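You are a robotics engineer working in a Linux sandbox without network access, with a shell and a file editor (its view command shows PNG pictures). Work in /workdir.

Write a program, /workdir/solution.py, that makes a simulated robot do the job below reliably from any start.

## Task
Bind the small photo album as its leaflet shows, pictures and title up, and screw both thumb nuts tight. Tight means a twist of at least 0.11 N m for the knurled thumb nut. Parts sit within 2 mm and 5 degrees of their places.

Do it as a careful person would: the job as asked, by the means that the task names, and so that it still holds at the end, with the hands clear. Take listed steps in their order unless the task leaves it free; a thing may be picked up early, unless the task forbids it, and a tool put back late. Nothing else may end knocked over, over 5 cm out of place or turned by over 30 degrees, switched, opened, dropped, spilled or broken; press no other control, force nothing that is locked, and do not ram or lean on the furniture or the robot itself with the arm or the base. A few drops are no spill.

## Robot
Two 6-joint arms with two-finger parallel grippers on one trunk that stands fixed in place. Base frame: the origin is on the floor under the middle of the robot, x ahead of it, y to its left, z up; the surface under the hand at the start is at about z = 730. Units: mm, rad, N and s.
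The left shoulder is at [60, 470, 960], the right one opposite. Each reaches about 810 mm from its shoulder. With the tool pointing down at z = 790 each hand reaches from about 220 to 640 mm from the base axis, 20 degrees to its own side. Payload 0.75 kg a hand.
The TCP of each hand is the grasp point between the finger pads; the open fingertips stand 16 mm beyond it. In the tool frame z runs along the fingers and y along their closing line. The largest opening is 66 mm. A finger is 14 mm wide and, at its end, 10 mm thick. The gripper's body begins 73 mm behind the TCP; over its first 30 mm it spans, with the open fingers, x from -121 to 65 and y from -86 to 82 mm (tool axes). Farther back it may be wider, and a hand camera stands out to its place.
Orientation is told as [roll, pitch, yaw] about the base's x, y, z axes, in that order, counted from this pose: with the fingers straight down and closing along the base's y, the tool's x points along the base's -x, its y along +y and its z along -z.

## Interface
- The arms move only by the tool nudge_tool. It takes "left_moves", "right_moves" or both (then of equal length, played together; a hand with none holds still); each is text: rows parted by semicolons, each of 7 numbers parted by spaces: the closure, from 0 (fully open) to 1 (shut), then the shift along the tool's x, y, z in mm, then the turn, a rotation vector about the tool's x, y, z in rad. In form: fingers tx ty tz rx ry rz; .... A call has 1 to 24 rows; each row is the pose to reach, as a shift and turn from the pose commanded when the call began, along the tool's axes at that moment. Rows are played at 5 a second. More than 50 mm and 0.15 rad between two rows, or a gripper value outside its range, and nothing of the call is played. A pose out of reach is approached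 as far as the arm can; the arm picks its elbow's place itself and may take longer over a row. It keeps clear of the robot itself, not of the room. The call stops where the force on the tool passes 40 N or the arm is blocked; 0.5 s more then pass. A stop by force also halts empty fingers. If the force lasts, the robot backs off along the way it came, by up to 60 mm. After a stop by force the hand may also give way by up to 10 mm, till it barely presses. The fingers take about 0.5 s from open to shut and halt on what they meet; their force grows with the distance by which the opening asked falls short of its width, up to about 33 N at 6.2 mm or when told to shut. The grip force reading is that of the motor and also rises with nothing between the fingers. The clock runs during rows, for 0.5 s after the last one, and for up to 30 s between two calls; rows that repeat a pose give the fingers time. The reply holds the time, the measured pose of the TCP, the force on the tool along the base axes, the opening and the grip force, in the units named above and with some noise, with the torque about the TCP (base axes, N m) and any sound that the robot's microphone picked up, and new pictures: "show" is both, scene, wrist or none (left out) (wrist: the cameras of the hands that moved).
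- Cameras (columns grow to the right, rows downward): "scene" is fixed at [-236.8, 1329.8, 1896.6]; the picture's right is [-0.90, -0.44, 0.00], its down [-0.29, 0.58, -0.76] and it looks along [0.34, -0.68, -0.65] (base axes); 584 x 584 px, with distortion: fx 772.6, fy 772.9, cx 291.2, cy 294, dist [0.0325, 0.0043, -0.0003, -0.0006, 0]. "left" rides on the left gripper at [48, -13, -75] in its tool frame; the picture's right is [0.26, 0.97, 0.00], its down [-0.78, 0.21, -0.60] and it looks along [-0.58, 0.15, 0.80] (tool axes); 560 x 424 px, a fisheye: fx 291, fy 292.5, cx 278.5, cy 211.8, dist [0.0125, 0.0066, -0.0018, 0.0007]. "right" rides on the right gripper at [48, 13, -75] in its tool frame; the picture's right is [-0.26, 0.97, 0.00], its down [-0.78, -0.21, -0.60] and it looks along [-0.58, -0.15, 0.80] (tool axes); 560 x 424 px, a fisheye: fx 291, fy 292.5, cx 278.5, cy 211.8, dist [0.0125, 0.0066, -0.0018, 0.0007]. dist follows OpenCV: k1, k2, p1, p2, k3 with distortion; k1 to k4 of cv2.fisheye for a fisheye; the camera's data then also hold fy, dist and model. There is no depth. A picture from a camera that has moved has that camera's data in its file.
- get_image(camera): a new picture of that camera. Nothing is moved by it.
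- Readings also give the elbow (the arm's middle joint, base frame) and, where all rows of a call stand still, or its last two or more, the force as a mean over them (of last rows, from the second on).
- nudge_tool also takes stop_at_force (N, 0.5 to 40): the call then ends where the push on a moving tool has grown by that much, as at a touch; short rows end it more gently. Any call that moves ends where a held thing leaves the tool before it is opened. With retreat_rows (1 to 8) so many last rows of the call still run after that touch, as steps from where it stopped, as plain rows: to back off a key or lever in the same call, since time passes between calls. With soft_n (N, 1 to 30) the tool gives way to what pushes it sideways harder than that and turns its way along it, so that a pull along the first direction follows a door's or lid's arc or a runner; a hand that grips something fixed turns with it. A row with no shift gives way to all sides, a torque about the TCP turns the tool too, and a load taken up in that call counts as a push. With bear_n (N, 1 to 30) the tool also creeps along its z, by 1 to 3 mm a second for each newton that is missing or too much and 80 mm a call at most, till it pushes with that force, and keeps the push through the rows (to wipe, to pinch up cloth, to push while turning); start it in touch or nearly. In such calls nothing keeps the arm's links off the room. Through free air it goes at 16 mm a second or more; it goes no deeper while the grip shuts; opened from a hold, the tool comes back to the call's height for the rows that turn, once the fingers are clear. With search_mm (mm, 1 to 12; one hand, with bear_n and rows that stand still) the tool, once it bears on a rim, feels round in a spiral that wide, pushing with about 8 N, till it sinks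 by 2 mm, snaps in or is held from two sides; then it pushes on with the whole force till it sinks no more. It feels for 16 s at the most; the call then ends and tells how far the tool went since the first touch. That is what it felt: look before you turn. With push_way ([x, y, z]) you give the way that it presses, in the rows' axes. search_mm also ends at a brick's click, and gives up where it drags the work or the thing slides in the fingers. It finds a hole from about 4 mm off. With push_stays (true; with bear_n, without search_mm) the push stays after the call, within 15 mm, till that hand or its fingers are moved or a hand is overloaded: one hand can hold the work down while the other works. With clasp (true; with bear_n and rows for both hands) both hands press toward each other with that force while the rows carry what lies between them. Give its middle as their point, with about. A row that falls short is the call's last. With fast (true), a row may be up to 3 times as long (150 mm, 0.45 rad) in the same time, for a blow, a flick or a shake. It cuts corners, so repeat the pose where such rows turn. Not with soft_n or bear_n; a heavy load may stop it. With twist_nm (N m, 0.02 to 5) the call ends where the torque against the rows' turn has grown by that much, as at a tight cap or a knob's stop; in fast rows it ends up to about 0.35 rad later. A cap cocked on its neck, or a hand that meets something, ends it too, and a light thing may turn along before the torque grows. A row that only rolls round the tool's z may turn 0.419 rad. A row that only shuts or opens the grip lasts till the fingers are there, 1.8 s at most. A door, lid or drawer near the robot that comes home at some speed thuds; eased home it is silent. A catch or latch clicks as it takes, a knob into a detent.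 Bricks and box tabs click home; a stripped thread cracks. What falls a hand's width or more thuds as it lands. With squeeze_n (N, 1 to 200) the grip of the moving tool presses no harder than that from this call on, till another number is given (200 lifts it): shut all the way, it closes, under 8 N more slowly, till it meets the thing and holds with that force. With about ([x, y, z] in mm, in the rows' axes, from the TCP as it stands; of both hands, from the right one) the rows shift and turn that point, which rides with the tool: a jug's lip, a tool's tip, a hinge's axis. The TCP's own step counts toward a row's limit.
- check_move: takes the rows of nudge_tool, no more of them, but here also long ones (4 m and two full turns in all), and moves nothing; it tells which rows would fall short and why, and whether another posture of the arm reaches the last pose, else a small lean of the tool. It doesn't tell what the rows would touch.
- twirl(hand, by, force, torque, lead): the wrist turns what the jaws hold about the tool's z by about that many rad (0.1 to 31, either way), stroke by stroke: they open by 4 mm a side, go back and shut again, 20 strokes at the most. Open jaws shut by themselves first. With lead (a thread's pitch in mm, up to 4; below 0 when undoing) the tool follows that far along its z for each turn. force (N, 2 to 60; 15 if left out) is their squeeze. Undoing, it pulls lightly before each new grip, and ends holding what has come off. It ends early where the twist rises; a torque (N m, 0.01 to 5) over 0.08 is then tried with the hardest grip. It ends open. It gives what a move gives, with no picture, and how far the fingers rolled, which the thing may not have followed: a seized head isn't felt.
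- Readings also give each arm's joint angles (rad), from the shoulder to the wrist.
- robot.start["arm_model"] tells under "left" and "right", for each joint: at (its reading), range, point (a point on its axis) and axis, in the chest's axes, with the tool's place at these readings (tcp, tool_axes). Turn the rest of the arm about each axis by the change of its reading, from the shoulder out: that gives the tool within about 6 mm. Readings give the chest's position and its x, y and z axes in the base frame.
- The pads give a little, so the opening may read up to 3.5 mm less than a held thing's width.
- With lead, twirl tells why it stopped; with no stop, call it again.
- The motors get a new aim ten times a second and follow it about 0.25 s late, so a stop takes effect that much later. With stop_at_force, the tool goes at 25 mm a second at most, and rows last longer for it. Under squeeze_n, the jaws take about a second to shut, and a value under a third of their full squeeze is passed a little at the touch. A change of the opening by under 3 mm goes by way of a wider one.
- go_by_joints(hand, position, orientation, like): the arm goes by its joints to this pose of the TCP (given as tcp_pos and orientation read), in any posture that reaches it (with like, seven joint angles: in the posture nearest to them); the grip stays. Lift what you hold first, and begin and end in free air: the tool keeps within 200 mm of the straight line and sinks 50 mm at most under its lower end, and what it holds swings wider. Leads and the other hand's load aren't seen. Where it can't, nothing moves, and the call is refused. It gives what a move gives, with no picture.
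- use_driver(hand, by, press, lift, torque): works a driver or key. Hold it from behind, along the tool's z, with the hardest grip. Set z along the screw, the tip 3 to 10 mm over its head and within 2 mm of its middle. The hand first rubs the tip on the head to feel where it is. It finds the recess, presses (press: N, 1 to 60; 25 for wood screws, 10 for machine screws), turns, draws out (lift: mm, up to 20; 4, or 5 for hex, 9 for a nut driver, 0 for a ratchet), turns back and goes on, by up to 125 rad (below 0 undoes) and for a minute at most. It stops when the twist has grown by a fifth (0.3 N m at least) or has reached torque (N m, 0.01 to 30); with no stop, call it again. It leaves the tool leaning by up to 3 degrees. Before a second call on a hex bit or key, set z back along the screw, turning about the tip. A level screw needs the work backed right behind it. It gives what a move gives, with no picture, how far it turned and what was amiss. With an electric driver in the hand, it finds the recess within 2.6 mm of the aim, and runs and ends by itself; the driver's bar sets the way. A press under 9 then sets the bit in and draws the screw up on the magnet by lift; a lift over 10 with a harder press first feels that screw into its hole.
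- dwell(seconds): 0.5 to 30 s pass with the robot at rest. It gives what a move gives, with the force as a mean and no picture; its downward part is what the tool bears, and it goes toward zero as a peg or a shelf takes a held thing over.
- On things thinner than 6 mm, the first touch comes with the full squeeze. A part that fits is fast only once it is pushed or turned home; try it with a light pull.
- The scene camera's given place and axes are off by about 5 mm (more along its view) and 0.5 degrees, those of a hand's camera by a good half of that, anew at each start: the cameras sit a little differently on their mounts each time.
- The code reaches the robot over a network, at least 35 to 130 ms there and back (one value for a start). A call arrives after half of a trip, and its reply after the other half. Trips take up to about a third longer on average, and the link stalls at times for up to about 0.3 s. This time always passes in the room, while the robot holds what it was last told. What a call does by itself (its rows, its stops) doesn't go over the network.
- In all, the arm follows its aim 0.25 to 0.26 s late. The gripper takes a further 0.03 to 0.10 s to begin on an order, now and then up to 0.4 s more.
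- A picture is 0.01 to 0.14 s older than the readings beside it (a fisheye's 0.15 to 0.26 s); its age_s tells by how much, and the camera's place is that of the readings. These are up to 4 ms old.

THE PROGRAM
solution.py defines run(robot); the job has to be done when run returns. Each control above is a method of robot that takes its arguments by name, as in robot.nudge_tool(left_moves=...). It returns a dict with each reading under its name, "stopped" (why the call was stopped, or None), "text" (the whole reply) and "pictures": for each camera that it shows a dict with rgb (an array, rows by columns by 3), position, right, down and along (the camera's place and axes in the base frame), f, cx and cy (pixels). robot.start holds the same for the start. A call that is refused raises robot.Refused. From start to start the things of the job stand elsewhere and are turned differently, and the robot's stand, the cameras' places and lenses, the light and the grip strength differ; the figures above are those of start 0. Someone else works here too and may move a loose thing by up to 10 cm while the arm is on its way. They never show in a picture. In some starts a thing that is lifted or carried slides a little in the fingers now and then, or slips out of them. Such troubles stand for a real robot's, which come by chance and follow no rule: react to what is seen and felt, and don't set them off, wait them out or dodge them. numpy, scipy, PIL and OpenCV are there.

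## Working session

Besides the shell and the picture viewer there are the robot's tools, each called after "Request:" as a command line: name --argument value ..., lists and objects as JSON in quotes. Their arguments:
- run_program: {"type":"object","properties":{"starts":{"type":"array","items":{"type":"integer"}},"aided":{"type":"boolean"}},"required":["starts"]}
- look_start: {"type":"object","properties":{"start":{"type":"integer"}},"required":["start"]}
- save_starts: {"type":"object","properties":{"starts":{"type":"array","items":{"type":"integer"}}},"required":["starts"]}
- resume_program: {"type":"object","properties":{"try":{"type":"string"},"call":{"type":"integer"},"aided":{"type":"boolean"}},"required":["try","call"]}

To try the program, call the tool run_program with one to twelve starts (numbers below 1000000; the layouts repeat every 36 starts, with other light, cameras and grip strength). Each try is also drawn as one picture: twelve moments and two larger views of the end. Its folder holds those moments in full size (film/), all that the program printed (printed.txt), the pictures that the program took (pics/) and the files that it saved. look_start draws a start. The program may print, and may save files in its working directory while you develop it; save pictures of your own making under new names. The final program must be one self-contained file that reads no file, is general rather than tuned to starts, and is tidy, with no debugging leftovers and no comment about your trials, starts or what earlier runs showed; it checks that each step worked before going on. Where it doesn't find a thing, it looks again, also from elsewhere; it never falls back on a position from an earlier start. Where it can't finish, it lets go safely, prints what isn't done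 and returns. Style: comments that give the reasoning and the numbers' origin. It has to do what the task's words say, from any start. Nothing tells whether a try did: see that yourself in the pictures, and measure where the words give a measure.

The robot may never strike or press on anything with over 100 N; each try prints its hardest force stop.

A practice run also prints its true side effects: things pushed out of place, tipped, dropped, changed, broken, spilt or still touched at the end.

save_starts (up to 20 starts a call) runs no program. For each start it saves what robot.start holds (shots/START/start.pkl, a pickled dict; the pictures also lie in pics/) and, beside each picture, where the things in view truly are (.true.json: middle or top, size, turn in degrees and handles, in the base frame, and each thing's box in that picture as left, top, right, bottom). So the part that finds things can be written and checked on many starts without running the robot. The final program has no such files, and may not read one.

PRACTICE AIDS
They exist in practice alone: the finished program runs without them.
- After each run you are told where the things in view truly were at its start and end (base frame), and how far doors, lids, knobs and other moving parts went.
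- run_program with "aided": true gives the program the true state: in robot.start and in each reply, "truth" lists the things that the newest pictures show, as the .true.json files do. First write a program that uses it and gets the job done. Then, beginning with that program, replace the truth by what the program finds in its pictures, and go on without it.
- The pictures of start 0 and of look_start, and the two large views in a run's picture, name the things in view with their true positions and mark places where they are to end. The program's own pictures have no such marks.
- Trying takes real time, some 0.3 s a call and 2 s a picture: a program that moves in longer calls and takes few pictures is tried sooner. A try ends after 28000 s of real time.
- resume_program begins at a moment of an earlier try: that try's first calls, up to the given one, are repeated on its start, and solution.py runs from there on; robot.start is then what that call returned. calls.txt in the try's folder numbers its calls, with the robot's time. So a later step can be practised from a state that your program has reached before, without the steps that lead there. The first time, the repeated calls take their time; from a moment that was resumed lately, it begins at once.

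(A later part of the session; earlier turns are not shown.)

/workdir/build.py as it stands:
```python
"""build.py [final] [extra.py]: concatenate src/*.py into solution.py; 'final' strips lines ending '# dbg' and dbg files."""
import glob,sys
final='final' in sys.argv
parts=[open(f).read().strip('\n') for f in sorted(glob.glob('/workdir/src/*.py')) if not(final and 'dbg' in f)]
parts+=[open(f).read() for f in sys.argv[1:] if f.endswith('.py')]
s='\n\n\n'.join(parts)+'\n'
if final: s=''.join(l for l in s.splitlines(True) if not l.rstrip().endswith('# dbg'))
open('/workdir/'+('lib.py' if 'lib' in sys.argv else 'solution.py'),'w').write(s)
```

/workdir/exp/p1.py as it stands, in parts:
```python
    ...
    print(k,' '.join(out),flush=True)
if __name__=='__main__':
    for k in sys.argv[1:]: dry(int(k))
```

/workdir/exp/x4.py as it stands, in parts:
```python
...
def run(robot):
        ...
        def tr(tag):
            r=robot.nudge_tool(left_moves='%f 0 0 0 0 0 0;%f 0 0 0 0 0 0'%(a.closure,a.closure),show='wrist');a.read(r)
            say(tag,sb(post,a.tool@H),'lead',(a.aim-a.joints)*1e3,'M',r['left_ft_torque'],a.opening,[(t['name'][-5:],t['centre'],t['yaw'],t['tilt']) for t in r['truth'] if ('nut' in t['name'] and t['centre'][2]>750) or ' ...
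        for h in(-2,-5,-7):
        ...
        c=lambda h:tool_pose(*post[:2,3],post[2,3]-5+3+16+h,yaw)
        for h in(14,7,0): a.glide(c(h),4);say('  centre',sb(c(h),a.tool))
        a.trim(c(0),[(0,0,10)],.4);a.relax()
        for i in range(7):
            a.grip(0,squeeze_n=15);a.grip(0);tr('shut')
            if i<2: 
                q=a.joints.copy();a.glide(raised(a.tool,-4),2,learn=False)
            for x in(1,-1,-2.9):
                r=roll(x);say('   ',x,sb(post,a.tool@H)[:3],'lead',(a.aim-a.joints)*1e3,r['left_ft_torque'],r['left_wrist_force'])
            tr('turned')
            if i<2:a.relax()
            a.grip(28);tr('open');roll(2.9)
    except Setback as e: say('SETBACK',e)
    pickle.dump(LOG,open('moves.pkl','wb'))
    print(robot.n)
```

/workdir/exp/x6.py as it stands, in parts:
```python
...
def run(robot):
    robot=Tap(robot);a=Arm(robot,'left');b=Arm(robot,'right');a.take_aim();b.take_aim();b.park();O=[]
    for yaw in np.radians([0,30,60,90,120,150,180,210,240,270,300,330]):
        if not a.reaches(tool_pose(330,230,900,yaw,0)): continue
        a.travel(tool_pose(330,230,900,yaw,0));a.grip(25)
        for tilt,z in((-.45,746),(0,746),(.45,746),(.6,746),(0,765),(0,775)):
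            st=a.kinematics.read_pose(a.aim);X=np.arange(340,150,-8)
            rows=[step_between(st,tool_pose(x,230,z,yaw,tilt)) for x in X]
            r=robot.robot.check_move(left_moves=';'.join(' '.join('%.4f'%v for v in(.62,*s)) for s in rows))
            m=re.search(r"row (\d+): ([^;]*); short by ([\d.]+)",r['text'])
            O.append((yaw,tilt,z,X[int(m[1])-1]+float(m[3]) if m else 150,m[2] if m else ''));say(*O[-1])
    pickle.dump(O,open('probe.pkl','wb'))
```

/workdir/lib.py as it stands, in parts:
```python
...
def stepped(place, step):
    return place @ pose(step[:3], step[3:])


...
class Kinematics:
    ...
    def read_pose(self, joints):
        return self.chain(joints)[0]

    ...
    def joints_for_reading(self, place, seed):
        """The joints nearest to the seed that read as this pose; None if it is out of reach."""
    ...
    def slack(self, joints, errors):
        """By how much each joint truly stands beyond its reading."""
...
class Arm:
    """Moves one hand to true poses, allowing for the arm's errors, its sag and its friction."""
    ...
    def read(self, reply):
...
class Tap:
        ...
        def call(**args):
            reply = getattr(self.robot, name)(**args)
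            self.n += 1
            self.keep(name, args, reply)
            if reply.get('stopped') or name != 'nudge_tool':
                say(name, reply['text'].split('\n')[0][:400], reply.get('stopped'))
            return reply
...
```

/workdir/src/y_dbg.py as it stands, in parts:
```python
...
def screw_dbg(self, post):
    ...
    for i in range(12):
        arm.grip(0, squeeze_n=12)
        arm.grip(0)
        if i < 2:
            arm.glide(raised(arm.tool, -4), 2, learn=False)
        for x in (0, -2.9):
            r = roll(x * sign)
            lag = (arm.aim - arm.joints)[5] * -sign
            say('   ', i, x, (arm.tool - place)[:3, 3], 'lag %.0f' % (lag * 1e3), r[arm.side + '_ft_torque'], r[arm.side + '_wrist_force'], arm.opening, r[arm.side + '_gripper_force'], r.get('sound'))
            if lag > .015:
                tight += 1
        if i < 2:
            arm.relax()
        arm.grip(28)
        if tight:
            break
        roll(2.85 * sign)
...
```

```bash
cd /workdir && ls runs | tail -20 && ls runs/019_start4 && tail -75 runs/019_start4/say.txt | cut -c1-200
```

```text
005_start27
005_start28
005_start35
005_start5
005_start7
006_start0
006_start8
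007_start8
008_start3
009_start0
010_start0
011_start0
012_start0
013_start0
014_start0
015_start0
016_start0
017_start7
018_start7
019_start4
calls.pkl
calls.txt
film
film.png
pics
printed.txt
say.txt
solution.py
[492 67s]   low [ 1.9  1.4  3.6 -0.2 -0.2 -0.3] lift 2.8
[499 68s]   PLACED front cover (array([ 1.2,  0.6, -0.4,  0.5,  0.2, -0.5]), 213, np.float64(0.56))
[499 68s] DONE front cover
[500 69s] PLAN Grasp thumb nut right cost 0.0 at [ 388.8 -186.5  728.9    3.7   -1.8   -0.1] n117 off 0 tilt -0 lift 0.0 direct
[506 71s]   anew Grasp thumb nut right cost 0.0 at [ 388.8 -186.5  728.9    3.7   -1.8   -0.1] n117 off 0 tilt -0 lift 0.0 direct
[511 71s]       trim 2 worst 0.76
[512 71s]   down [ 0.7  1.2 -1.2 -0.1 -0.   0. ]
[513 71s]   closed 16.2 [ 0.2  1.3 -0.8 -0.2 -0.1  0. ]
[515 71s]   hold [-0.1  0.3  2.  -0.1 -0.  -0. ] n14 0.71 16.2
[519 71s]   hold [ 0.   0.1  0.4 -0.  -0.  -0. ] n14 0.67 16.2
[522 72s]   hold [-0.   0.1  0.1 -0.   0.   0. ] n11 0.53 16.2
[527 72s]       trim 5 worst 1.29
[527 72s]   over [ 0.3 -1.2 -4.9 -0.5  0.3 -0.1]
[529 72s]   hold [-0.  -0.   0.4 -0.  -0.   0. ] n10 0.52 16.2
[529 72s]   in [-0.1  1.4 -2.6  0.4  0.2 -0.3] (array([1.4]), array([0.87]))
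[536 72s]   PLACED thumb nut (array([ 0.9, -1.4, -2.4, -6.3, -0.3, 59.3]), 51, np.float64(0.79))
[549 73s]       trim 5 worst 0.54
[550 73s]   screw right -2.8466914493099966 [ 0.2  0.4 -0.3  0.1  0.   0.3]
[555 73s]     0 0 [ 0.83  0.26 -1.44] lag 13 [-0.02, -0.04, 0.08] [-4.8, -4.9, 5.9] 16.8 9.8 None
[557 73s]     0 -2.9 [ 0.62  1.06 -1.93] lag 9 [0.02, 0.11, -0.01] [-4.1, -5.4, 4.8] 16.8 9.7 None
[567 73s]     1 0 [ 0.85 -0.33 -3.03] lag 13 [-0.13, 0.15, 0.06] [-5.2, -9.2, 5.7] 16.6 9.4 None
[569 73s]     1 -2.9 [ 1.19  1.89 -3.93] lag 15 [-0.08, 0.0, 0.05] [-2.3, -3.2, 4.2] 16.6 9.2 None
[578 73s]     2 0 [ 1.65 -0.03 -2.64] lag 10 [0.07, 0.03, -0.02] [-4.2, -6.8, -0.2] 16.6 9.6 None
[580 73s]     2 -2.9 [ 1.72  1.78 -1.43] lag 8 [0.11, -0.14, 0.03] [-4.2, -6.1, -0.9] 16.7 9.8 None
[588 74s]     3 0 [ 1.26 -0.25 -2.45] lag 10 [-0.05, 0.18, -0.02] [-3.1, -5.7, 0.0] 16.7 10.4 None
[590 74s]     3 -2.9 [ 1.7   1.98 -1.63] lag 12 [-0.06, 0.06, 0.05] [-2.6, -3.3, -0.1] 16.7 10.1 None
[598 74s]     4 0 [ 1.76 -0.04 -1.44] lag 6 [-0.09, 0.18, 0.01] [-3.3, -6.1, 0.2] 16.6 9.9 None
[600 74s]     4 -2.9 [ 2.12  1.29 -1.32] lag 10 [0.1, -0.04, 0.04] [-4.2, -7.6, 0.4] 16.7 9.8 None
[608 74s]     5 0 [ 1.52  0.88 -1.83] lag 11 [-0.21, 0.18, 0.05] [0.0, -1.0, 2.2] 16.7 10.0 None
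[610 74s]     5 -2.9 [ 1.44  0.56 -1.74] lag 11 [0.07, -0.07, 0.06] [-4.4, -6.6, 0.3] 16.6 10.0 None
[618 74s]     6 0 [ 1.82  0.98 -1.43] lag 9 [0.16, 0.01, -0.02] [-5.8, -7.6, 0.1] 16.7 9.9 None
[620 74s]     6 -2.9 [ 0.84  4.16 -0.35] lag 20 [-0.1, -0.02, 0.13] [-1.4, -1.5, -0.2] 17.2 10.1 None
[624 74s] DONE thumb nut
[624 74s] search for thumb nut
[668 80s]   scene: thu [283, -123, 730, 0, 2, 0] n120 | rests [[522, 12, 90], [342, 256, 0]]
[669 81s] PLAN Grasp thumb nut right cost 0.6 at [ 282.8 -122.8  730.5   -0.4    2.3   -0. ] n120 off 0 tilt -10 lift 0.0 direct
[675 82s]   anew Grasp thumb nut right cost 0.6 at [ 282.8 -122.8  730.5   -0.4    2.3   -0. ] n120 off 0 tilt -10 lift 0.0 direct
[681 82s]       trim 3 worst 0.42
[682 82s]   down [ 0.4 -0.2 -0.3 -0.3  0.1  0.1]
[683 82s]   closed 16.3 [ 0.3  0.1 -0.1  0.1  0.1  0.1]
[685 82s]   hold [-0.2  0.3 -0.4 -0.1  0.   0. ] n14 0.68 16.3
[689 83s]   hold [ 0.1 -0.4 -0.7 -0.  -0.  -0. ] n13 0.62 16.3
[692 83s]   hold [-0.  -0.4 -0.7  0.   0.   0. ] n15 0.69 16.3
[695 83s]       trim 3 worst 0.12
[695 83s]   over [-0.1  0.1 -5.2  0.1  0.3  0. ]
[697 83s]   hold [-0.  -0.3 -0.4  0.   0.   0. ] n15 0.70 16.3
[697 83s]   in [-0.4 -0.9 -6.6  0.3 -0.1 -0.2] (array([0.97]), array([-3.06]))
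[704 83s]   PLACED thumb nut (array([-0.2, -0.7, -1.1, -7.3,  0.3, 29.4]), 52, np.float64(0.81))
[716 84s]       trim 3 worst 0.37
[717 84s]   screw left 2.850058955620822 [-0.6 -0.1  1.9  0.1  0.2 -0.1]
[722 84s]     0 0 [-0.27  0.33 -4.51] lag 4 [-0.17, -0.03, 0.1] [-5.6, 7.9, 6.9] 16.9 9.5 None
[724 84s]     0 -2.9 [-0.56  0.03 -4.6 ] lag 9 [-0.13, 0.02, 0.14] [-6.0, 5.8, 9.3] 16.8 10.0 None
[734 84s]     1 0 [-0.55 -0.08 -4.7 ] lag 14 [0.19, 0.14, 0.14] [-2.8, 4.1, 11.6] 16.9 10.7 None
[736 84s]     1 -2.9 [-1.81  0.76 -4.64] lag 13 [0.28, 0.17, 0.22] [-5.6, 6.8, 15.1] 17.2 9.8 None
[745 84s]     2 0 [ 0.48 -1.33 -4.54] lag 2 [-0.04, -0.1, 0.03] [1.0, -1.7, 0.9] 16.6 10.2 None
[747 84s]     2 -2.9 [-1.24  0.69 -4.56] lag 6 [0.02, 0.07, 0.1] [2.2, -1.1, 3.0] 16.6 9.4 None
[755 85s]     3 0 [ 0.04 -0.78 -4.6 ] lag -2 [0.14, 0.17, 0.0] [4.5, -3.6, 1.4] 16.6 9.9 None
[757 85s]     3 -2.9 [-1.22  0.49 -4.76] lag 5 [-0.19, -0.09, 0.04] [-2.1, 3.6, -0.2] 16.5 9.2 None
[765 85s]     4 0 [-0.37 -1.06 -3.82] lag 11 [-0.18, -0.11, 0.09] [-2.1, 3.2, 0.9] 16.4 10.3 None
[767 85s]     4 -2.9 [-1.31 -0.13 -4.35] lag 10 [0.15, 0.19, 0.1] [2.2, -2.1, 1.0] 16.9 10.1 None
[775 85s]     5 0 [-0.59 -0.29 -4.39] lag 4 [0.09, 0.04, 0.0] [0.0, -0.3, 0.6] 17.0 10.0 None
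[777 85s]     5 -2.9 [-1.01  0.19 -4.67] lag 0 [-0.06, -0.09, 0.0] [-0.8, 1.6, 1.5] 16.9 9.6 None
[785 85s]     6 0 [-0.39 -0.21 -4.28] lag -1 [0.08, 0.03, 0.05] [0.5, -0.3, 0.0] 16.7 10.5 None
[787 85s]     6 -2.9 [-0.63  0.3  -4.48] lag 11 [-0.16, -0.07, 0.08] [-2.6, 5.6, -0.1] 17.2 12.0 None
[795 85s]     7 0 [-1.03  0.48 -4.66] lag 13 [-0.2, -0.08, 0.05] [-0.6, 3.4, 0.3] 17.4 12.1 None
[797 85s]     7 -2.9 [-0.8   0.21 -4.68] lag 8 [0.04, 0.06, 0.09] [-0.1, 1.9, 1.5] 17.0 10.9 None
[805 85s]     8 0 [-0.91  0.29 -4.57] lag 7 [-0.1, -0.13, 0.07] [-2.7, 4.4, -0.3] 17.2 11.8 None
[807 85s]     8 -2.9 [-0.59 -0.08 -4.69] lag 8 [-0.07, -0.12, 0.06] [0.3, 1.0, 1.8] 17.1 10.2 None
[815 86s]     9 0 [-0.91  0.21 -4.68] lag 5 [0.14, 0.12, 0.06] [1.8, -2.8, 3.1] 16.9 11.9 None
[817 86s]     9 -2.9 [-1.01 -0.11 -4.77] lag 5 [0.06, 0.1, 0.11] [1.2, -0.9, 2.3] 16.7 10.9 None
[825 86s]     10 0 [-0.92  0.1  -4.68] lag 5 [-0.03, -0.09, 0.03] [-1.5, 2.9, 1.5] 17.3 11.8 None
[827 86s]     10 -2.9 [-1.01 -0.1  -4.78] lag 9 [0.12, 0.16, 0.12] [3.1, -3.2, 4.5] 16.8 10.9 None
[835 86s]     11 0 [-0.9  -0.09 -4.69] lag 9 [-0.06, -0.09, 0.08] [-0.4, 1.6, 2.3] 17.2 11.0 None
[837 86s]     11 -2.9 [-1.42  0.4  -4.67] lag 13 [0.12, 0.15, 0.12] [2.4, -1.7, 3.8] 16.7 9.8 None
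[844 86s] DONE thumb nut
```

```bash
cd /workdir && grep -v "hold\|scene:" runs/019_start4/say.txt | head -150 | cut -c1-170 | grep -v "anew\|closed"
```

```text
[1 1s] go_by_joints time: 0.8 None
[2 1s] go_by_joints time: 1.6 None
[23 9s] calibrated 33 misfit [2.12 3.46 9.31] [330.9  -1.5 744.1   0.1  -0.  -89.8]
[49 17s] calibrated 71 misfit [ 1.92  4.37 14.13] [332.9   1.1 744.3   0.   -0.  -89.4]
[61 22s] calibrated 85 misfit [ 1.89  4.34 13.29] [333.1   1.8 744.    0.   -0.  -89.4]
[63 29s] PLAN Grasp blue page left cost 0.0 at [302.6 264.  748.7   2.3   0.5 -72.4] n377 off 15 tilt -2 lift 0.0 direct
[72 30s]       trim 0 worst 0.41
[73 30s]   down [ 0.3 -0.1 -0.4 -0.4 -0.1  0.2]
[88 31s]       trim 5 worst 0.92
[88 31s]   over [ 0.1  0.9 -3.8  0.3 -0.4 -0.1]
[90 31s]   in [ 2.4  2.9 -0.4  0.5 -0.4  0.2] (array([3.54, 3.93]), array([31.34, 32.26]))
[99 31s]       trim 5 worst 0.21
[99 31s]   over [-0.2  0.  -3.5 -0.2 -0.1  0. ]
[101 31s]   in [ 0.7 -0.1 -8.7 -0.4 -0.2 -0.2] (array([0.82, 0.89]), array([23.01, 23.39]))
[102 32s]   low [ 1.3 -0.1  3.5 -0.3 -0.2 -0.3] lift 2.9
[109 32s]   PLACED blue page (array([ 0.9,  0.4, -0.4,  0.4,  0.3, -0.2]), 265, np.float64(0.79))
[109 32s] DONE blue page
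[109 32s] PLAN Grasp spacer left cost 0.0 at [438.4 344.6 739.   -1.4  16.2  90.9] n104 off 25 tilt 1 lift 0.0 direct
[120 34s]       trim 1 worst 0.61
[121 34s]   down [-0.3 -0.8 -2.6  0.5  0.1  0.1]
[131 34s]       trim 0 worst 0.48
[131 34s]   over [-0.5  0.1 -0.4 -1.3 -0.   0. ]
[133 34s]   in [-1.7 -0.6 -6.5 -0.3  0.1 -0.2] (array([1.71, 1.87]), array([23.6 , 23.46]))
[134 34s]   low [-0.3  0.1  1.6 -0.1 -0.2 -0.1] lift 0.8
[141 35s]   PLACED spacer (array([ 0.5,  0.3, -1. , -0.2,  0.6,  0. ]), 155, np.float64(0.7))
[141 35s] DONE spacer
[144 35s] PLAN Grasp orange page right cost 0.2 at [ 520.  -164.2  744.5   -0.3   -0.2    0.5] n448 off 15 tilt 0 lift 0.0 direct
[153 36s]       trim 0 worst 0.85
[154 36s]   down [-1.5  0.6 -1.4 -0.4 -0.1 -0.2]
[169 36s]       trim 5 worst 0.46
[169 36s]   over [ 0.5  0.1 -2.8 -0.8 -0.3  0.1]
[171 37s]   in [-2.6  1.  -0.4  1.5  0.2 -0.2] (array([2.75, 2.62]), array([27.48, 26.95]))
[180 37s]       trim 5 worst 0.23
[180 37s]   over [-0.   0.1 -1.8  0.   0.1 -0.1]
[182 37s]   in [-0.3  0.4 -4.8 -0.1  0.3 -0.1] (array([0.55, 0.39]), array([22.43, 21.84]))
[183 37s]   low [ 0.8 -1.   4.6 -0.3 -0.2  0.2] lift 3.5
[190 37s]   PLACED orange page (array([ 0.8, -0.8, -1.2,  0.9,  0. ,  0.2]), 286, np.float64(0.81))
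[190 37s] DONE orange page
[193 38s] PLAN Grasp spacer left cost 2.2 at [253.1 311.9 731.2   2.2  -2.4  76.6] n66 off 45 tilt 22 lift 0.0 direct
[200 40s] PLAN Grasp spacer left cost 0.1 at [292.2 309.  745.1  -9.6  -1.7  84.5] n155 off 25 tilt -4 lift 0.0 direct
[215 42s]       trim 4 worst 0.75
[216 42s]   down [ 0.3 -1.  -2.5  0.3  0.1  0.4]
[231 43s]       trim 4 worst 0.32
[231 43s]   over [-0.1 -0.3 -4.3  0.6 -0.1 -0.1]
[233 43s]   in [ 1.8  0.4 -6.5  0.4  0.  -0.3] (array([1.93, 1.77]), array([18.54, 18.53]))
[234 43s]   low [-0.2 -1.   4.7 -0.1  0.1 -0.2] lift 4.3
[241 43s]   PLACED spacer (array([ 1.4,  0.1, -1.3,  1.3,  0.3, -0.2]), 151, np.float64(0.7))
[241 43s] DONE spacer
[241 43s] PLAN Grasp spacer left cost 0.0 at [407.7 227.6 753.7  -0.6  15.4  89.9] n64 off 25 tilt 1 lift 0.0 
[248 45s] PLAN Grasp yellow page left cost 0.0 at [462.3 158.9 749.8   0.    2.9 -30.4] n97 off 25 tilt -3 lift 0.0 direct
[258 46s]       trim 0 worst 0.08
[259 46s]   down [ 0.3 -0.5  0.3 -0.1  0.1 -0.1]
[271 47s]       trim 2 worst 0.37
[271 47s]   over [-0.2 -0.3 -4.3  0.2  0.1 -0.1]
[273 47s]   in [-0.4 -0.4 -8.3 -0.1  0.1 -0.2] (array([0.4 , 0.72]), array([13.75, 13.57]))
[274 47s]   low [-0.1  0.   4.1  0.  -0.1  0.2] lift 3.8
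[281 47s]   PLACED yellow page (array([-0.4,  0.2, -0.4,  0.6,  0.3,  0.2]), 289, np.float64(0.8))
[281 47s] DONE yellow page
[281 48s] PLAN Grasp spacer left cost 0.0 at [408.5 257.9 745.3   0.2  -0.5  90.8] n99 off 25 tilt 0 lift 0.0 direct
[291 48s]       trim 0 worst 0.70
[292 48s]   down [ 0.4  0.   1.7 -0.2  0.3 -0.4]
[304 49s]       trim 1 worst 0.36
[304 49s]   over [-0.3  0.1 -2.3 -0.2  0.5  0. ]
[306 49s]   in [ 2.5  2.  -1.6  0.3 -0.3 -0.2] (array([3.3, 3.1]), array([18.11, 18.71]))
[308 50s]   lay down [518.5 161.5 746.    0.    0.  -30. ]
[317 51s] PLAN Grasp spacer left cost 0.0 at [518.5 161.5 746.    0.    0.  -30. ] n170 off 15 tilt -0 lift 0.0 direct
[329 52s]       trim 2 worst 0.33
[330 52s]   down [-4.9 -0.1 -5.2  0.4 -0.9 -0. ]
[345 53s]       trim 5 worst 1.68
[345 53s]   over [-1.6 -0.2 -3.   0.1  0.3 -0.4]
[347 53s]   in [ 0.3  0.8 -8.3 -0.7 -0.3 -0.1] (array([0.92, 0.77]), array([11.45, 12.01]))
[348 53s]   low [-0.2  0.1  1.9 -0.3 -0.1 -0.2] lift 1.6
[355 53s]   PLACED spacer (array([-0.4, -0.3, -1.1, -2.3, -0. , -0.2]), 151, np.float64(0.75))
[355 53s] DONE spacer
[357 54s] PLAN Grasp green page right cost 0.2 at [462.2 -85.6 744.9   1.6  -0.8   5.4] n482 off 15 tilt 1 lift 0.0 direct
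[366 56s]       trim 0 worst 0.44
[367 56s]   down [-2.4  1.7 -1.7 -0.3 -0.7 -0.4]
[380 57s]       trim 3 worst 0.56
[380 57s]   over [ 0.5  0.2 -4.4 -0.3 -0.1 -0.1]
[382 57s]   in [-0.4 -0.9 -7.6  0.2 -0.2 -0. ] (array([0.94, 0.99]), array([9.24, 9.73]))
[383 57s]   low [ 0.1  0.1  3.9  0.2 -0.1 -0. ] lift 3.0
[390 57s]   PLACED green page (array([-0.2, -0. , -0.8,  1.1,  0.2,  0.1]), 289, np.float64(0.85))
[390 57s] DONE green page
[392 57s] PLAN Grasp spacer left cost 2.6 at [252.6 312.9 730.2  -0.3  -2.8  77. ] n178 off 45 tilt 25 lift 2.5 direct
[404 59s]       trim 2 worst 0.37
[405 59s] nudge_tool time: 717.9 stopped in row 5 (left hand): the force on the tool passed its limit at 40 N (the readings are from after the stop); the commanded pose i
[405 59s] SETBACK the left hand was stopped: stopped in row 5 (left hand): the force on the tool passed its limit at 40 N (the readings are from after the stop); the comm
[406 59s] go_by_joints time: 718.7 None
[415 62s] PLAN Grasp spacer left cost 4.8 at [252.6 313.2 729.9   1.3   4.6  77.2] n224 off 75 tilt 15 lift 2.7 direct
[430 63s]       trim 5 worst 0.27
[431 63s]   down [-0.9  0.1 -2.   0.  -0.1 -0.5]
[443 64s]       trim 2 worst 0.46
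[443 64s]   over [-0.4 -0.1  0.7  0.3  2.5  0.2]
[445 64s]   in [-0.4 -1.7 -3.8  0.5  4.5  1.7] (array([3.55, 0.61]), array([15.88,  6.5 ]))
[450 64s]       trim 1 worst 0.31
[450 64s]   over [ 0.3  0.1 -2.6 -0.8 -0.4 -0. ]
[452 64s]   in [ 0.1  1.1 -9.8 -0.7 -0.1 -0.2] (array([1.37, 0.88]), array([5.12, 5.33]))
[453 64s]   low [-0.9  0.4  1.2 -0.2  0.2 -0.3] lift 0.4
[460 65s]   PLACED spacer (array([-1. ,  0.5, -0.3, -1.5, -0.3, -0.3]), 150, np.float64(0.66))
[460 65s] DONE spacer
[460 65s] PLAN Grasp front cover left cost 1.2 at [517.9  14.5 746.4  -4.    1.    1.2] n99 off 55 tilt 9 lift 0.0 direct
[470 66s]       trim 1 worst 0.58
[471 66s]   down [-0.6 -1.8 -0.2  0.4 -0.1 -0.1]
[483 67s]       trim 2 worst 0.52
[483 67s]   over [ 0.4  0.3 -1.2  0.6 -0.6  0. ]
[485 67s]   in [ 6.3  4.3  1.2  0.5 -0.8 -0. ] (array([7.72, 7.66]), array([12.48, 14.23]))
[489 67s]       trim 0 worst 0.34
[489 67s]   over [ 0.1 -0.3  1.   0.1  0.  -0. ]
[491 67s]   in [-0.2 -0.8 -8.7 -0.  -0.1 -0.1] (array([0.66, 0.9 ]), array([3.26, 3.37]))
[492 67s]   low [ 1.9  1.4  3.6 -0.2 -0.2 -0.3] lift 2.8
[499 68s]   PLACED front cover (array([ 1.2,  0.6, -0.4,  0.5,  0.2, -0.5]), 213, np.float64(0.56))
[499 68s] DONE front cover
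[500 69s] PLAN Grasp thumb nut right cost 0.0 at [ 388.8 -186.5  728.9    3.7   -1.8   -0.1] n117 off 0 tilt -0 lift 0.0 direct
[511 71s]       trim 2 worst 0.76
[512 71s]   down [ 0.7  1.2 -1.2 -0.1 -0.   0. ]
[527 72s]       trim 5 worst 1.29
[527 72s]   over [ 0.3 -1.2 -4.9 -0.5  0.3 -0.1]
[529 72s]   in [-0.1  1.4 -2.6  0.4  0.2 -0.3] (array([1.4]), array([0.87]))
[536 72s]   PLACED thumb nut (array([ 0.9, -1.4, -2.4, -6.3, -0.3, 59.3]), 51, np.float64(0.79))
[549 73s]       trim 5 worst 0.54
[550 73s]   screw right -2.8466914493099966 [ 0.2  0.4 -0.3  0.1  0.   0.3]
[555 73s]     0 0 [ 0.83  0.26 -1.44] lag 13 [-0.02, -0.04, 0.08] [-4.8, -4.9, 5.9] 16.8 9.8 None
[557 73s]     0 -2.9 [ 0.62  1.06 -1.93] lag 9 [0.02, 0.11, -0.01] [-4.1, -5.4, 4.8] 16.8 9.7 None
[567 73s]     1 0 [ 0.85 -0.33 -3.03] lag 13 [-0.13, 0.15, 0.06] [-5.2, -9.2, 5.7] 16.6 9.4 None
[569 73s]     1 -2.9 [ 1.19  1.89 -3.93] lag 15 [-0.08, 0.0, 0.05] [-2.3, -3.2, 4.2] 16.6 9.2 None
```

```bash
cd /workdir && python build.py lib && cat > exp/rp.py <<'EOF'
"""Replays a run's calls: aims and joint readings per call."""
import sys,pickle; sys.path.insert(0,'/workdir')
from lib import *
np.set_printoptions(precision=1,suppress=True,linewidth=200)
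def load(d):
    out=[]
    with open(d+'/calls.pkl','rb') as f:
        while True:
            try: out.append(pickle.load(f))
            except EOFError: break
    return out
class R: pass
def replay(d):
    C=load(d); r=R(); r.start=C[0][3]
    arms={s:Arm(r,s) for s in('left','right')}; out={}
    for n,name,a,rep in C[1:]:
        side=a.get('hand') or ('left' if 'left_moves' in a else 'right'); arm=arms[side]
        q0,a0=arm.joints,arm.aim; aims=[]
        if name=='go_by_joints': arm.aim=arm.joints
        elif name=='nudge_tool':
            st=arm.kinematics.read_pose(arm.aim); last=arm.aim
            for row in a[side+'_moves'].split(';'):
                v=np.array(row.split(),float); last=arm.kinematics.joints_for_reading(stepped(st,v[1:]),last); aims.append(last)
            arm.aim=last
        arm.read(rep)
        out[n]=dict(side=side,q0=q0,a0=a0,q=arm.joints,a=arm.aim,aims=np.array(aims),rep=rep,args=a,kin=arm.kinematics,name=name)
    return out
if __name__=='__main__':
    o=replay(sys.argv[1])
    for rg in sys.argv[2:]:
        a,b=map(int,rg.split('-'))
        for n in range(a,b+1):
            c=o[n]; k=c['kin']; s=c['side']
            print(n,s[0],len(c['aims']),'daim',1e3*(c['a']-c['a0']),'dq',1e3*(c['q']-c['q0']),'lead',1e3*(c['a']-c['q']),'dx',(k.read_pose(c['q'])-k.read_pose(c['q0']))[:3,3],'Fz',c['rep'][s+'_wrist_force'][2])
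        print()
EOF
cd exp && python rp.py ../runs/019_start4 79-102 299-306 476-492 | sed 's/  */ /g'
```

```text
79 l 4 daim [ -0. 55.9 75.3 5.2 -126.3 -2.2] dq [ 1.5 62.3 50.4 4.5 -112.6 -0.6] lead [ 1.9 -9.2 5.2 3.9 -4.3 -1.8] dx [ -1.6 -1.6 -47.5] Fz 2.7
80 l 2 daim [0. 0. 0. 0. 0. 0.] dq [ 0.2 0.1 1.7 -0.1 -1.7 0.4] lead [ 1.7 -9.3 3.5 4. -2.6 -2.1] dx [-0.2 0.1 -0.5] Fz 3.4
81 l 4 daim [ -3. 26.5 17. 1.3 -47.7 -1.7] dq [ 0.3 27.3 15.2 -1.3 -40.3 1.3] lead [ -1.6 -10.1 5.3 6.6 -9.9 -5.1] dx [ -0.5 0.6 -18.7] Fz 2.7
82 l 4 daim [ -1.4 12.3 5.8 2.6 -25.6 -2.9] dq [ -0.7 10.1 10.7 9.3 -30.8 -4.9] lead [-2.3 -7.8 0.4 -0.1 -4.7 -3.1] dx [-0.8 -1.6 -8.3] Fz 3.1
83 l 2 daim [0. 0. 0. 0. 0. 0.] dq [-0.3 1.2 5.8 0.4 -7.8 -0.1] lead [-2. -9. -5.4 -0.5 3.1 -3.1] dx [-0.2 0.5 -2.2] Fz 1.4
84 l 4 daim [ 0. 0. -0. -9.4 -12.6 7. ] dq [ -0.4 -1. 3.4 -8.3 -15.9 -0.9] lead [-1.6 -8. -8.7 -1.5 6.4 4.8] dx [ 2.5 -1.2 -0.2] Fz 2.4
85 l 4 daim [ 0. -0. 0. 4.1 9.1 2.3] dq [-0.5 2.3 -3.2 0.5 8.5 5.8] lead [ -1.1 -10.3 -5.5 2.1 7.1 1.3] dx [-0.3 1. -0.4] Fz 1.3
86 l 4 daim [-0. 0. -0. 2.3 2.3 -7.2] dq [ 0.4 -0.9 2.1 -1.8 3.8 2.9] lead [-1.5 -9.3 -7.6 6.3 5.6 -8.9] dx [-0.5 1.2 -0.1] Fz 0.7
87 l 4 daim [ 0. 0. -0. 2.7 -7.4 -5.4] dq [ 0.3 1.6 -1.7 7.7 2.1 -12.2] lead [ -1.8 -11. -6. 1.3 -3.9 -2.1] dx [-1.4 -0.6 -0.5] Fz 1.5
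88 l 4 daim [-0. 0. -0. -8.8 -4.8 10.2] dq [-1.3 -0. -0.4 -5.7 -6.9 4.6] lead [ -0.5 -11. -5.6 -1.7 -1.8 3.5] dx [ 2.2 -0.5 0.2] Fz 1.4
89 l 5 daim [ 0. 23.1 -18. -0. -4. 0.8] dq [ -0.3 9.4 -13. -2.4 -0.7 5.8] lead [ -0.2 2.7 -10.6 0.6 -5.1 -1.6] dx [ 1.9 -2.2 -1.4] Fz 7.2
90 l 2 daim [0. 0. 0. 0. 0. 0.] dq [ 0.1 0.5 -0.6 -0. 0.1 0.1] lead [ -0.3 2.3 -10. 0.6 -5.2 -1.6] dx [-0. -0.1 -0.1] Fz 7.3
91 l 5 daim [ 0. -69.6 -18.7 0. 55.7 0. ] dq [ 0.1 -10. -21.9 0.7 51.1 -3.2] lead [ -0.4 -57.4 -6.8 -0.1 -0.6 1.6] dx [-0.6 1.3 11.2] Fz -5.8
92 l 4 daim [ 0. -17.4 30.8 4.9 -12.5 -6. ] dq [ 0.2 -23. 26.1 0.8 -12.9 0.6] lead [ -0.6 -51.8 -2.2 4. -0.2 -5. ] dx [-1.4 1.8 5.1] Fz -2.9
93 l 4 daim [ -0. 63.7 2.2 2.8 -19.1 -2.9] dq [ 0.6 12.5 4.7 5.4 -20.5 -9.5] lead [-1.2 -0.5 -4.6 1.5 1.1 1.6] dx [-0.9 -1.2 -7.9] Fz 3.6
94 l 2 daim [0. 0. 0. 0. 0. 0.] dq [-0. -0.1 1.7 -0. -1.6 0.1] lead [-1.2 -0.4 -6.3 1.5 2.7 1.5] dx [-0.1 0.2 -0.4] Fz 2.3
95 l 4 daim [-0. -0. 0. -5.7 -0. 7.5] dq [-1.5 5.3 0.1 1.5 0.1 1.9] lead [ 0.3 -5.7 -6.5 -5.6 2.6 7.2] dx [ 0. 1.1 -2.9] Fz 1.6
96 l 4 daim [-0. 0. -0. 0. -6.1 1.7] dq [-0.1 6.5 -3.8 0.2 1. -0.2] lead [ 0.4 -12.2 -2.7 -5.9 -4.5 9.1] dx [ 0. -0. -2.4] Fz 0.3
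97 l 4 daim [-0. 0. -0. 0. -4.4 1.8] dq [ 0.2 1.5 -2.8 -7.4 -7.2 14.7] lead [ 0.2 -13.7 0.2 1.5 -1.7 -3.9] dx [ 2.1 -1.3 0.1] Fz 0.8
98 l 4 daim [ -0. 0. -0. 7.6 14.9 -12.8] dq [ -0.3 -0.6 4.3 7.5 10.8 -13.1] lead [ 0.5 -13.1 -4.1 1.6 2.4 -3.7] dx [-2.7 2.5 -1. ] Fz -0.7
99 l 4 daim [ -0. -0. 0. 0. -14.4 0. ] dq [-0.2 1. -1.9 0.5 -8.1 -0. ] lead [ 0.7 -14.2 -2.2 1.1 -3.9 -3.6] dx [ 1. -1.8 0. ] Fz 1.4
100 l 5 daim [ 4.3 27.6 2.3 -5.4 -19.5 5.1] dq [ 0.6 18.5 -0.4 0.1 -19.2 -3.5] lead [ 4.4 -5.1 0.5 -4.4 -4.2 4.9] dx [-0. -0.9 -9.7] Fz 1.6
101 l 2 daim [0. 0. 0. 0. 0. 0.] dq [ 0.2 0.1 1.4 -0.1 -1.4 0.3] lead [ 4.2 -5.2 -0.9 -4.4 -2.8 4.6] dx [-0.2 0.1 -0.4] Fz 2.4
102 l 7 daim [ 1. 36.7 6.3 -3.3 -43.8 2.9] dq [ 1. 36.4 2.4 -1.6 -40.2 -0.2] lead [ 4.2 -4.8 2.9 -6. -6.4 7.7] dx [ -0.2 -0.6 -19.9] Fz 4.2

299 l 4 daim [ 2.1 55.7 76.8 2.7 -123.7 -2.2] dq [ 4.8 51.7 69.3 -0.3 -120.3 -1.8] lead [ 2.3 0.3 -11.6 1.6 7.1 -2.9] dx [ -3.2 -0.5 -48.2] Fz 3.2
300 l 2 daim [0. 0. 0. 0. 0. 0.] dq [ 0.4 0.8 0.7 -0. -1.4 0.5] lead [ 1.9 -0.4 -12.3 1.6 8.5 -3.4] dx [-0.2 -0.1 -0.6] Fz 3.8
301 l 4 daim [ -6.3 37.5 -13.7 0. -28. -1.8] dq [ -1.4 40.4 -6.8 -1.1 -23.5 -2.5] lead [ -3.1 -3.3 -19.1 2.7 3.9 -2.7] dx [ 1.1 -0.2 -20.1] Fz 2.0
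302 l 4 daim [ 0. 11.7 14.1 1.2 -19.2 -0. ] dq [ -0.4 17.6 -4.9 0.4 -10. 0.1] lead [-2.7 -9.2 -0.2 3.4 -5.3 -2.8] dx [ 0.4 -0.5 -8.3] Fz 2.6
303 l 2 daim [0. 0. 0. 0. 0. 0.] dq [-0.3 0.2 0.4 -0. -0.6 -0.2] lead [-2.4 -9.4 -0.5 3.4 -4.7 -2.6] dx [ 0.1 0.1 -0.2] Fz 2.6
304 l 4 daim [ 0. 0. -0. -0. -5. 0.] dq [ -0.1 -1.7 5.4 -0.5 -11. 0.6] lead [-2.3 -7.7 -6. 3.9 1.2 -3.1] dx [ 0.5 -0.6 -0.6] Fz 2.6
305 l 5 daim [ 0. 11.3 17.4 -3.9 -39.4 0. ] dq [ -0.5 5.5 4.7 0.6 -27.4 -3.3] lead [ -1.8 -2. 6.7 -0.6 -10.7 0.1] dx [ 1.6 -2.6 -4.3] Fz 11.5
306 l 2 daim [0. 0. 0. 0. 0. 0.] dq [-0.1 0.8 -0.9 0. 0. -1.1] lead [ -1.8 -2.8 7.6 -0.6 -10.7 1.2] dx [ 0.1 -0.1 -0.2] Fz 9.2

476 l 23 daim [ 4.9 -473.7 887.7 395.1 -451.4 -1706.9] dq [ 3.4 -476.8 859.5 385. -442.1 -1700.1] lead [ 1.9 -43.6 -1.7 5.7 -1.8 -6.9] dx [-121.9 49.2 -1.2] Fz -2.2
477 l 4 daim [ -0. 119.7 49.2 30.2 -114.5 -38.4] dq [ -0.2 81.2 45.8 35.4 -111.9 -49.3] lead [ 2.1 -5.1 1.7 0.5 -4.5 4. ] dx [ -3.7 0.4 -48.9] Fz 3.3
478 l 2 daim [0. 0. 0. 0. 0. 0.] dq [ 0. 1.6 1.5 1.2 -2.8 -3.1] lead [ 2.1 -6.7 0.2 -0.7 -1.7 7.1] dx [-0.2 0.1 -1.1] Fz 3.4
479 l 4 daim [ -0. 40. 14.9 10.6 -53.1 -11.5] dq [ 0.1 39.5 9.3 10.9 -49.6 -12.3] lead [ 2. -6.2 5.8 -1. -5.2 7.9] dx [ 0.2 -0.7 -20. ] Fz 2.9
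480 l 4 daim [ -4.7 17.3 9.5 4.2 -22.4 0. ] dq [ -1.1 14.4 14.5 2.5 -23. 1.3] lead [-1.6 -3.3 0.9 0.6 -4.7 6.6] dx [ -1.2 3.1 -10.2] Fz 2.8
481 l 2 daim [0. 0. 0. 0. 0. 0.] dq [ 0.5 0.6 2.4 -3.3 -5.3 3.7] lead [-2.2 -3.9 -1.6 3.9 0.6 2.9] dx [ 0.2 0.2 -0.8] Fz 2.8
482 l 4 daim [ 0. -0. 0. 5.3 -12. -7.3] dq [-0.3 1.8 0.8 1.5 -8.7 2.4] lead [-1.9 -5.7 -2.3 7.7 -2.7 -6.9] dx [ 0.8 -0.8 -0.7] Fz 2.2
483 l 4 daim [ -0. 0. 0. 6.4 -0. -12.4] dq [ 0.6 -0.1 1.5 5.7 -5.8 -12.4] lead [-2.5 -5.5 -3.8 8.4 3.1 -6.8] dx [-0.3 -1. 0. ] Fz 1.4
484 l 5 daim [ -0.5 30. -30.2 3.5 -6.3 -2.8] dq [ -1.6 21.9 -28. 8.1 1.6 -8.8] lead [-1.4 2.5 -6. 3.8 -4.8 -0.8] dx [ 3.8 -5.7 -3. ] Fz 8.2
485 l 2 daim [0. 0. 0. 0. 0. 0.] dq [ 0.6 0.1 -0.2 -2.5 -1.5 2.5] lead [-2. 2.4 -5.8 6.3 -3.3 -3.4] dx [ 0.2 -0.2 -0. ] Fz 7.0
486 l 5 daim [ 0. -87.2 -27.7 -19.8 56.2 19.8] dq [ -1.2 -36.2 -22.2 -10. 50.2 10.6] lead [ -0.7 -48.6 -11.4 -3.6 2.6 5.8] dx [ 2.8 -3.1 22.2] Fz -5.6
487 l 4 daim [ 4.4 -3.6 50.5 -4. -11.1 6.9] dq [ 2.1 -7. 38.6 -12.8 -6.9 18.3] lead [ 1.6 -45.3 0.5 5.3 -1.6 -5.6] dx [-6.4 10.3 -7.6] Fz -3.8
488 l 4 daim [ -0. 62.6 2.9 15.1 -24. -19. ] dq [ 1. 18. 2.8 10. -22.9 -13.5] lead [ 0.6 -0.7 0.6 10.5 -2.7 -11.2] dx [-0.6 -1.2 -8.6] Fz 4.2
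489 l 2 daim [0. 0. 0. 0. 0. 0.] dq [ 0.1 -0.1 1.5 0.3 -1.4 -0.2] lead [ 0.5 -0.6 -0.9 10.2 -1.4 -10.9] dx [-0.2 0.2 -0.3] Fz 3.0
490 l 6 daim [ -3.6 28.7 5.2 11.1 -31.9 -13.2] dq [ -2.4 30.7 2.7 18.3 -28. -22.4] lead [-0.7 -2.6 1.5 3. -5.3 -1.7] dx [ -0.5 0.3 -14.5] Fz 4.1
491 l 2 daim [0. 0. 0. 0. 0. 0.] dq [-0. 0.9 0.1 0.2 -0.9 -0.3] lead [-0.7 -3.5 1.5 2.8 -4.4 -1.4] dx [ 0. 0. -0.4] Fz 4.0
492 l 4 daim [ -0. 4.2 -29.2 -1.3 0. 0.4] dq [ -3.2 7.6 -15. 4.6 8.1 -7.7] lead [ 2.4 -6.8 -12.8 -3.1 -12.5 6.6] dx [ 2.4 -2. 0.1] Fz 4.2
```

```bash
cd /workdir/exp && ls ../runs/0{10,11,12,13,14,15,16,17,18}*/calls.pkl; cat > l1.py <<'EOF'
from rp import *
o=replay(sys.argv[1])
for s in('left','right'):
  for j in range(6):
    for sg in(-1,1):
        rows=[]
        for n,c in o.items():
            if c['side']!=s or c['name']!='nudge_tool' or c['rep']['stopped'] or n>535: continue
            dq=(c['q']-c['q0'])[j]*sg
            if dq>.008:
                t=c['kin'].read_pose(c['q']); r=np.linalg.norm((t[:3,3]-c['kin'].shoulder)[:2])
                rows.append((dq,(c['a']-c['q'])[j]*1e3,r,len(c['aims']),abs(c['aims'][-1]-c['aims'][-2])[j]*1e3))
        rows=np.array(rows)
        if not len(rows): continue
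        out=[]
        for lo,hi in((0,.03),(.03,.1),(.1,.3),(.3,9)):
            m=(rows[:,0]>lo)&(rows[:,0]<=hi)
            out.append('n%2d %s'%(m.sum(),np.percentile(rows[m,1],[10,50,90]).round().astype(int) if m.any() else ''))
        print(s[0],j,sg,' | '.join('%-20s'%x for x in out), 'corr r %.2f'%np.corrcoef(rows[:,1],rows[:,2])[0,1])
EOF
python l1.py ../runs/019_start4
```

```text
../runs/010_start0/calls.pkl
../runs/011_start0/calls.pkl
../runs/012_start0/calls.pkl
../runs/013_start0/calls.pkl
../runs/014_start0/calls.pkl
../runs/015_start0/calls.pkl
../runs/016_start0/calls.pkl
../runs/017_start7/calls.pkl
../runs/018_start7/calls.pkl
l 0 -1 n 3 [-5 -4 -3]       | n 4 [-5 -3  0]       | n 3 [-3 -2 -1]       | n10 [-8 -2  1]       corr r -0.01
l 0 1 n 9 [-2  2  3]       | n 6 [2 3 6]          | n11 [2 3 6]          | n 8 [2 3 4]          corr r 0.01
l 1 -1 n13 [-56 -50 -15]    | n26 [-54 -49 -45]    | n17 [-48 -38 -25]    | n11 [-44 -30 -29]    corr r -0.91
l 1 1 n45 [-10  -5   0]    | n46 [-9 -2  3]       | n23 [-4 -1  4]       | n 8 [-8 -4  0]       corr r -0.67
l 2 -1 n29 [-19 -11  -7]    | n29 [-21 -14  -8]    | n 7 [-20 -12  -8]    | n12 [-20 -16 -10]    corr r -0.18
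l 2 1 n25 [-4  2  6]       | n33 [-7  1  6]       | n 1 [-3 -3 -3]       | n14 [-1  2  6]       corr r -0.22
l 3 -1 n24 [-4 -1  5]       | n12 [-6 -1  2]       | n11 [-3  0  2]       | n 2 [-4 -2  0]       corr r 0.10
l 3 1 n41 [-3  0  5]       | n11 [ 1  3 10]       | n 7 [-3  2  8]       | n 3 [2 6 7]          corr r 0.08
l 4 -1 n51 [-8 -2  4]       | n43 [-9 -2  2]       | n29 [-4 -1  5]       | n 6 [-4 -2  0]       corr r -0.03
l 4 1 n 8 [-8  1  7]       | n23 [-1  3  9]       | n37 [-3  6 10]       | n 6 [ 3  7 11]       corr r 0.08
l 5 -1 n37 [-5  1  9]       | n12 [-5 -2  0]       | n 7 [-4  4  7]       | n18 [-9 -2  1]       corr r -0.21Traceback (most recent call last):
  File "/workdir/exp/l1.py", line 12, in <module>
    rows.append((dq,(c['a']-c['q'])[j]*1e3,r,len(c['aims']),abs(c['aims'][-1]-c['aims'][-2])[j]*1e3))
                                                                              ~~~~~~~~~^^^^
IndexError: index -2 is out of bounds for axis 0 with size 1
```

```bash
cd /workdir/exp && cat > l1.py <<'EOF'
from rp import *
def loads(k,q):
    e=np.zeros(16); e[6:10]=1; return k.slack(q,e)
for d in sys.argv[1:]:
  o=replay(d); print(d,len(o))
  for s in('left','right'):
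    line=[]
    for j in range(6):
      for sg in(-1,1):
        rows=[]
        for n,c in o.items():
            if c['side']!=s or c['name']!='nudge_tool' or c['rep']['stopped'] or n>535: continue
            dq=(c['q']-c['q0'])[j]*sg
            if dq>.008: rows.append((dq,(c['a']-c['q'])[j]*1e3,loads(c['kin'],c['q'])[j]))
        rows=np.array(rows)
        if len(rows)<5: continue
        if j in(1,2):
            A=np.c_[np.ones(len(rows)),rows[:,2]]; w=np.ones(len(rows))
            for _ in range(5):
                x=np.linalg.lstsq(A*w[:,None],rows[:,1]*w,rcond=None)[0]; r=rows[:,1]-A@x; w=1/np.sqrt(1+(r/4)**2)
            print(' ',s[0],j,sg,'n',len(rows),'load',np.percentile(rows[:,2],[10,50,90]),'fit',x,'res',np.percentile(r,[10,90]),'med',np.median(rows[:,1]).round(1))
        else: line.append('%d%+d: %.1f'%(j,sg,np.median(rows[:,1])))
    print(' ',s[0],line)
EOF
python l1.py ../runs/019_start4 ../runs/010_start0 ../runs/017_start7
```

```text
../runs/019_start4 846
  l 1 -1 n 67 load [0.8 2.4 2.8] fit [-18.4 -12. ] res [-3.4  5.2] med -47.1
  l 1 1 n 122 load [1.2 2.6 2.9] fit [ 5.5 -3.7] res [-3.9  3.9] med -3.2
  l 2 -1 n 77 load [0.8 0.9 1. ] fit [-4.  -9.8] res [-7.5  5.7] med -12.5
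  l 2 1 n 73 load [0.6 0.9 1. ] fit [1.2 0.5] res [-5.9  4.4] med 1.7
  l ['0-1: -2.5', '0+1: 2.7', '3-1: -0.8', '3+1: 2.0', '4-1: -1.8', '4+1: 4.2', '5-1: -0.6', '5+1: 3.5']
  r 1 -1 n 26 load [0.8 2.5 2.9] fit [-16.1 -11.7] res [-6.7  8.1] med -46.2
  r 1 1 n 42 load [2.2 2.8 3. ] fit [-10.6   1.1] res [-5.   4.3] med -7.4
  r 2 -1 n 30 load [0.9 1.  1. ] fit [ 17.5 -30.9] res [-7.1  6.2] med -12.6
  r 2 1 n 26 load [0.9 1.  1. ] fit [-22.4  23.9] res [-7.4  4.1] med 0.3
  r ['0-1: -1.9', '0+1: 3.4', '3-1: -2.5', '3+1: 0.6', '4-1: -3.8', '4+1: 2.2', '5-1: -2.1', '5+1: 4.3']
../runs/010_start0 152
  l 1 -1 n 23 load [1.2 2.1 2.5] fit [  8.2 -18.2] res [-2.9  2.8] med -30.4
  l 1 1 n 58 load [1.4 2.3 2.6] fit [ 28.9 -10.1] res [-4.1  5.8] med 6.0
  l 2 -1 n 20 load [0.8 0.9 1. ] fit [-13.   -0.5] res [-6.6  3.4] med -13.7
  l 2 1 n 28 load [0.7 0.8 0.9] fit [ 15.9 -15.2] res [-4.7  4.7] med 3.8
  l ['0-1: -1.2', '0+1: -0.3', '3-1: 13.0', '3+1: 19.7', '4-1: -8.0', '4+1: 2.7', '5-1: -11.7', '5+1: -7.4']
  r []
../runs/017_start7 25
  l []
  r []
```

```bash
cd /workdir/exp && python rp.py ../runs/019_start4 400-406 | sed 's/  */ /g'; python - <<'EOF'
from rp import *
o=replay('../runs/019_start4')
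print(o[405]['rep']['text'][:900])
for n in (402,403,404,405): print(n,o[n]['rep']['left_tcp_pos'],o[n]['rep']['left_orientation'],o[n]['rep']['left_wrist_force'],o[n]['rep']['left_ft_torque'])
print(np.round(1e3*(o[405]['aims']-o[405]['a0'])))
EOF
ls ../runs/019_start4/pics | awk -F_ '$1>390 && $1<420' | grep png
```

```text
400 l 3 daim [0. 0. 0. 0. 0. 0.] dq [-0.6 2.3 1.6 3.9 -2.7 -5.3] lead [ 5.3 -6. 2.4 -6.9 5.5 14.5] dx [-0.4 0.2 -0.7] Fz 3.3
401 l 4 daim [ -0. 52.9 -23. 55.9 -34. -66.5] dq [ 0.5 48.9 -13.4 45.9 -24.9 -51.8] lead [ 4.8 -2. -7.2 3.1 -3.6 -0.1] dx [ 4. -1.1 -9.5] Fz 5.4
402 l 4 daim [ -9.8 62.6 22.3 77.6 -40. -96.2] dq [ -3.9 58.9 7.6 73.6 -41.7 -92.3] lead [-1.2 1.7 7.4 7.1 -1.8 -4.1] dx [ -3.6 1.9 -14.2] Fz 2.9
403 l 4 daim [ -0. -0. 0. -13. 19.6 -0. ] dq [ -3.6 5.2 4.8 4.6 9.8 -16.8] lead [ 2.4 -3.5 2.6 -10.5 8. 12.7] dx [-4.1 -0.3 -0.7] Fz 0.4
404 l 4 daim [ 0. -0. 0. 29.7 -15.9 0. ] dq [ 0.9 -0.7 -0.5 12.5 -3.5 8.9] lead [ 1.5 -2.8 3.1 6.7 -4.4 3.8] dx [ 1.6 -0.7 0.2] Fz 3.9
405 l 5 daim [ 7.9 75.6 -21.5 85.9 -38.6 -105.9] dq [ -4.8 55.3 -8.7 63.1 -20.5 -94.4] lead [ 14.2 17.5 -9.7 29.5 -22.5 -7.7] dx [ 0.2 0.3 -11.4] Fz 4.9
406 l 0 daim [-14.2 -17.5 9.7 -29.5 22.5 7.7] dq [-1.7 -0.5 0.5 -5.5 1.5 9.8] lead [ 1.7 0.5 -0.5 5.5 -1.5 -9.8] dx [-0.5 0.5 0.1] Fz 4.1

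time: 717.9
left_tcp_pos: [259.2, 365.8, 744.2]
left_orientation: [-0.009, -0.405, -1.857]
left_wrist_force: [0.1, 1.3, 4.9]
left_ft_torque: [0.08, -0.22, 0.1]
left_gripper_width: 28.2
left_gripper_force: 0.0
left_joint angles: [0.131, 0.354, 0.0, 2.571, 0.97, 0.489, -2.655]
left_elbow: [220.4, 447.8, 1221.9]
right_tcp_pos: [325.8, -500.5, 988.6]
right_orientation: [0.026, -0.019, -0.056]
right_wrist_force: [-0.6, 0.0, -0.2]
right_ft_torque: [0.03, -0.1, -0.03]
right_gripper_width: 65.9
right_gripper_force: 0.0
right_joint angles: [-0.134, -0.281, 0.0, 2.11, 0.028, 1.297, -0.087]
right_elbow: [35.4, -467.0, 1265.0]
left joints allow a turn about the tool's z of: [0.349, -4.189]
chest position: [-0.2, 0.0, 960.0]
chest axes: [[1.0, 0.0, 0.0002], [0.0, 1.0, 0.0], [-0.0002, 0.0, 1.0]]
stops so far: 1, the hardest at 40 N
stopped in row 5 (left hand): the force on the tool passed its limit a
402 [261.5, 366.5, 756.1] [-0.003, -0.389, -1.853] [2.3, -1.1, 2.9] [-0.12, 0.18, -0.05]
403 [257.4, 366.2, 755.4] [-0.012, -0.4, -1.859] [2.0, -0.4, 0.4] [0.12, -0.14, 0.06]
404 [259.0, 365.5, 755.6] [-0.012, -0.4, -1.839] [-0.2, 0.0, 3.9] [-0.09, 0.14, -0.09]
405 [259.2, 365.8, 744.2] [-0.009, -0.405, -1.857] [0.1, 1.3, 4.9] [0.08, -0.22, 0.1]
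[[   1.    2.   -7.   -0.    1.    2.]
 [   3.   14.  -15.   12.   -4.  -11.]
 [   5.   39.  -17.   42.  -19.  -50.]
 [   7.   65.  -20.   73.  -33.  -89.]
 [   8.   76.  -21.   86.  -39. -106.]]
392_left.png
398_left.png
400_left.png
407_right.png
409_right.png
416_right.png
```

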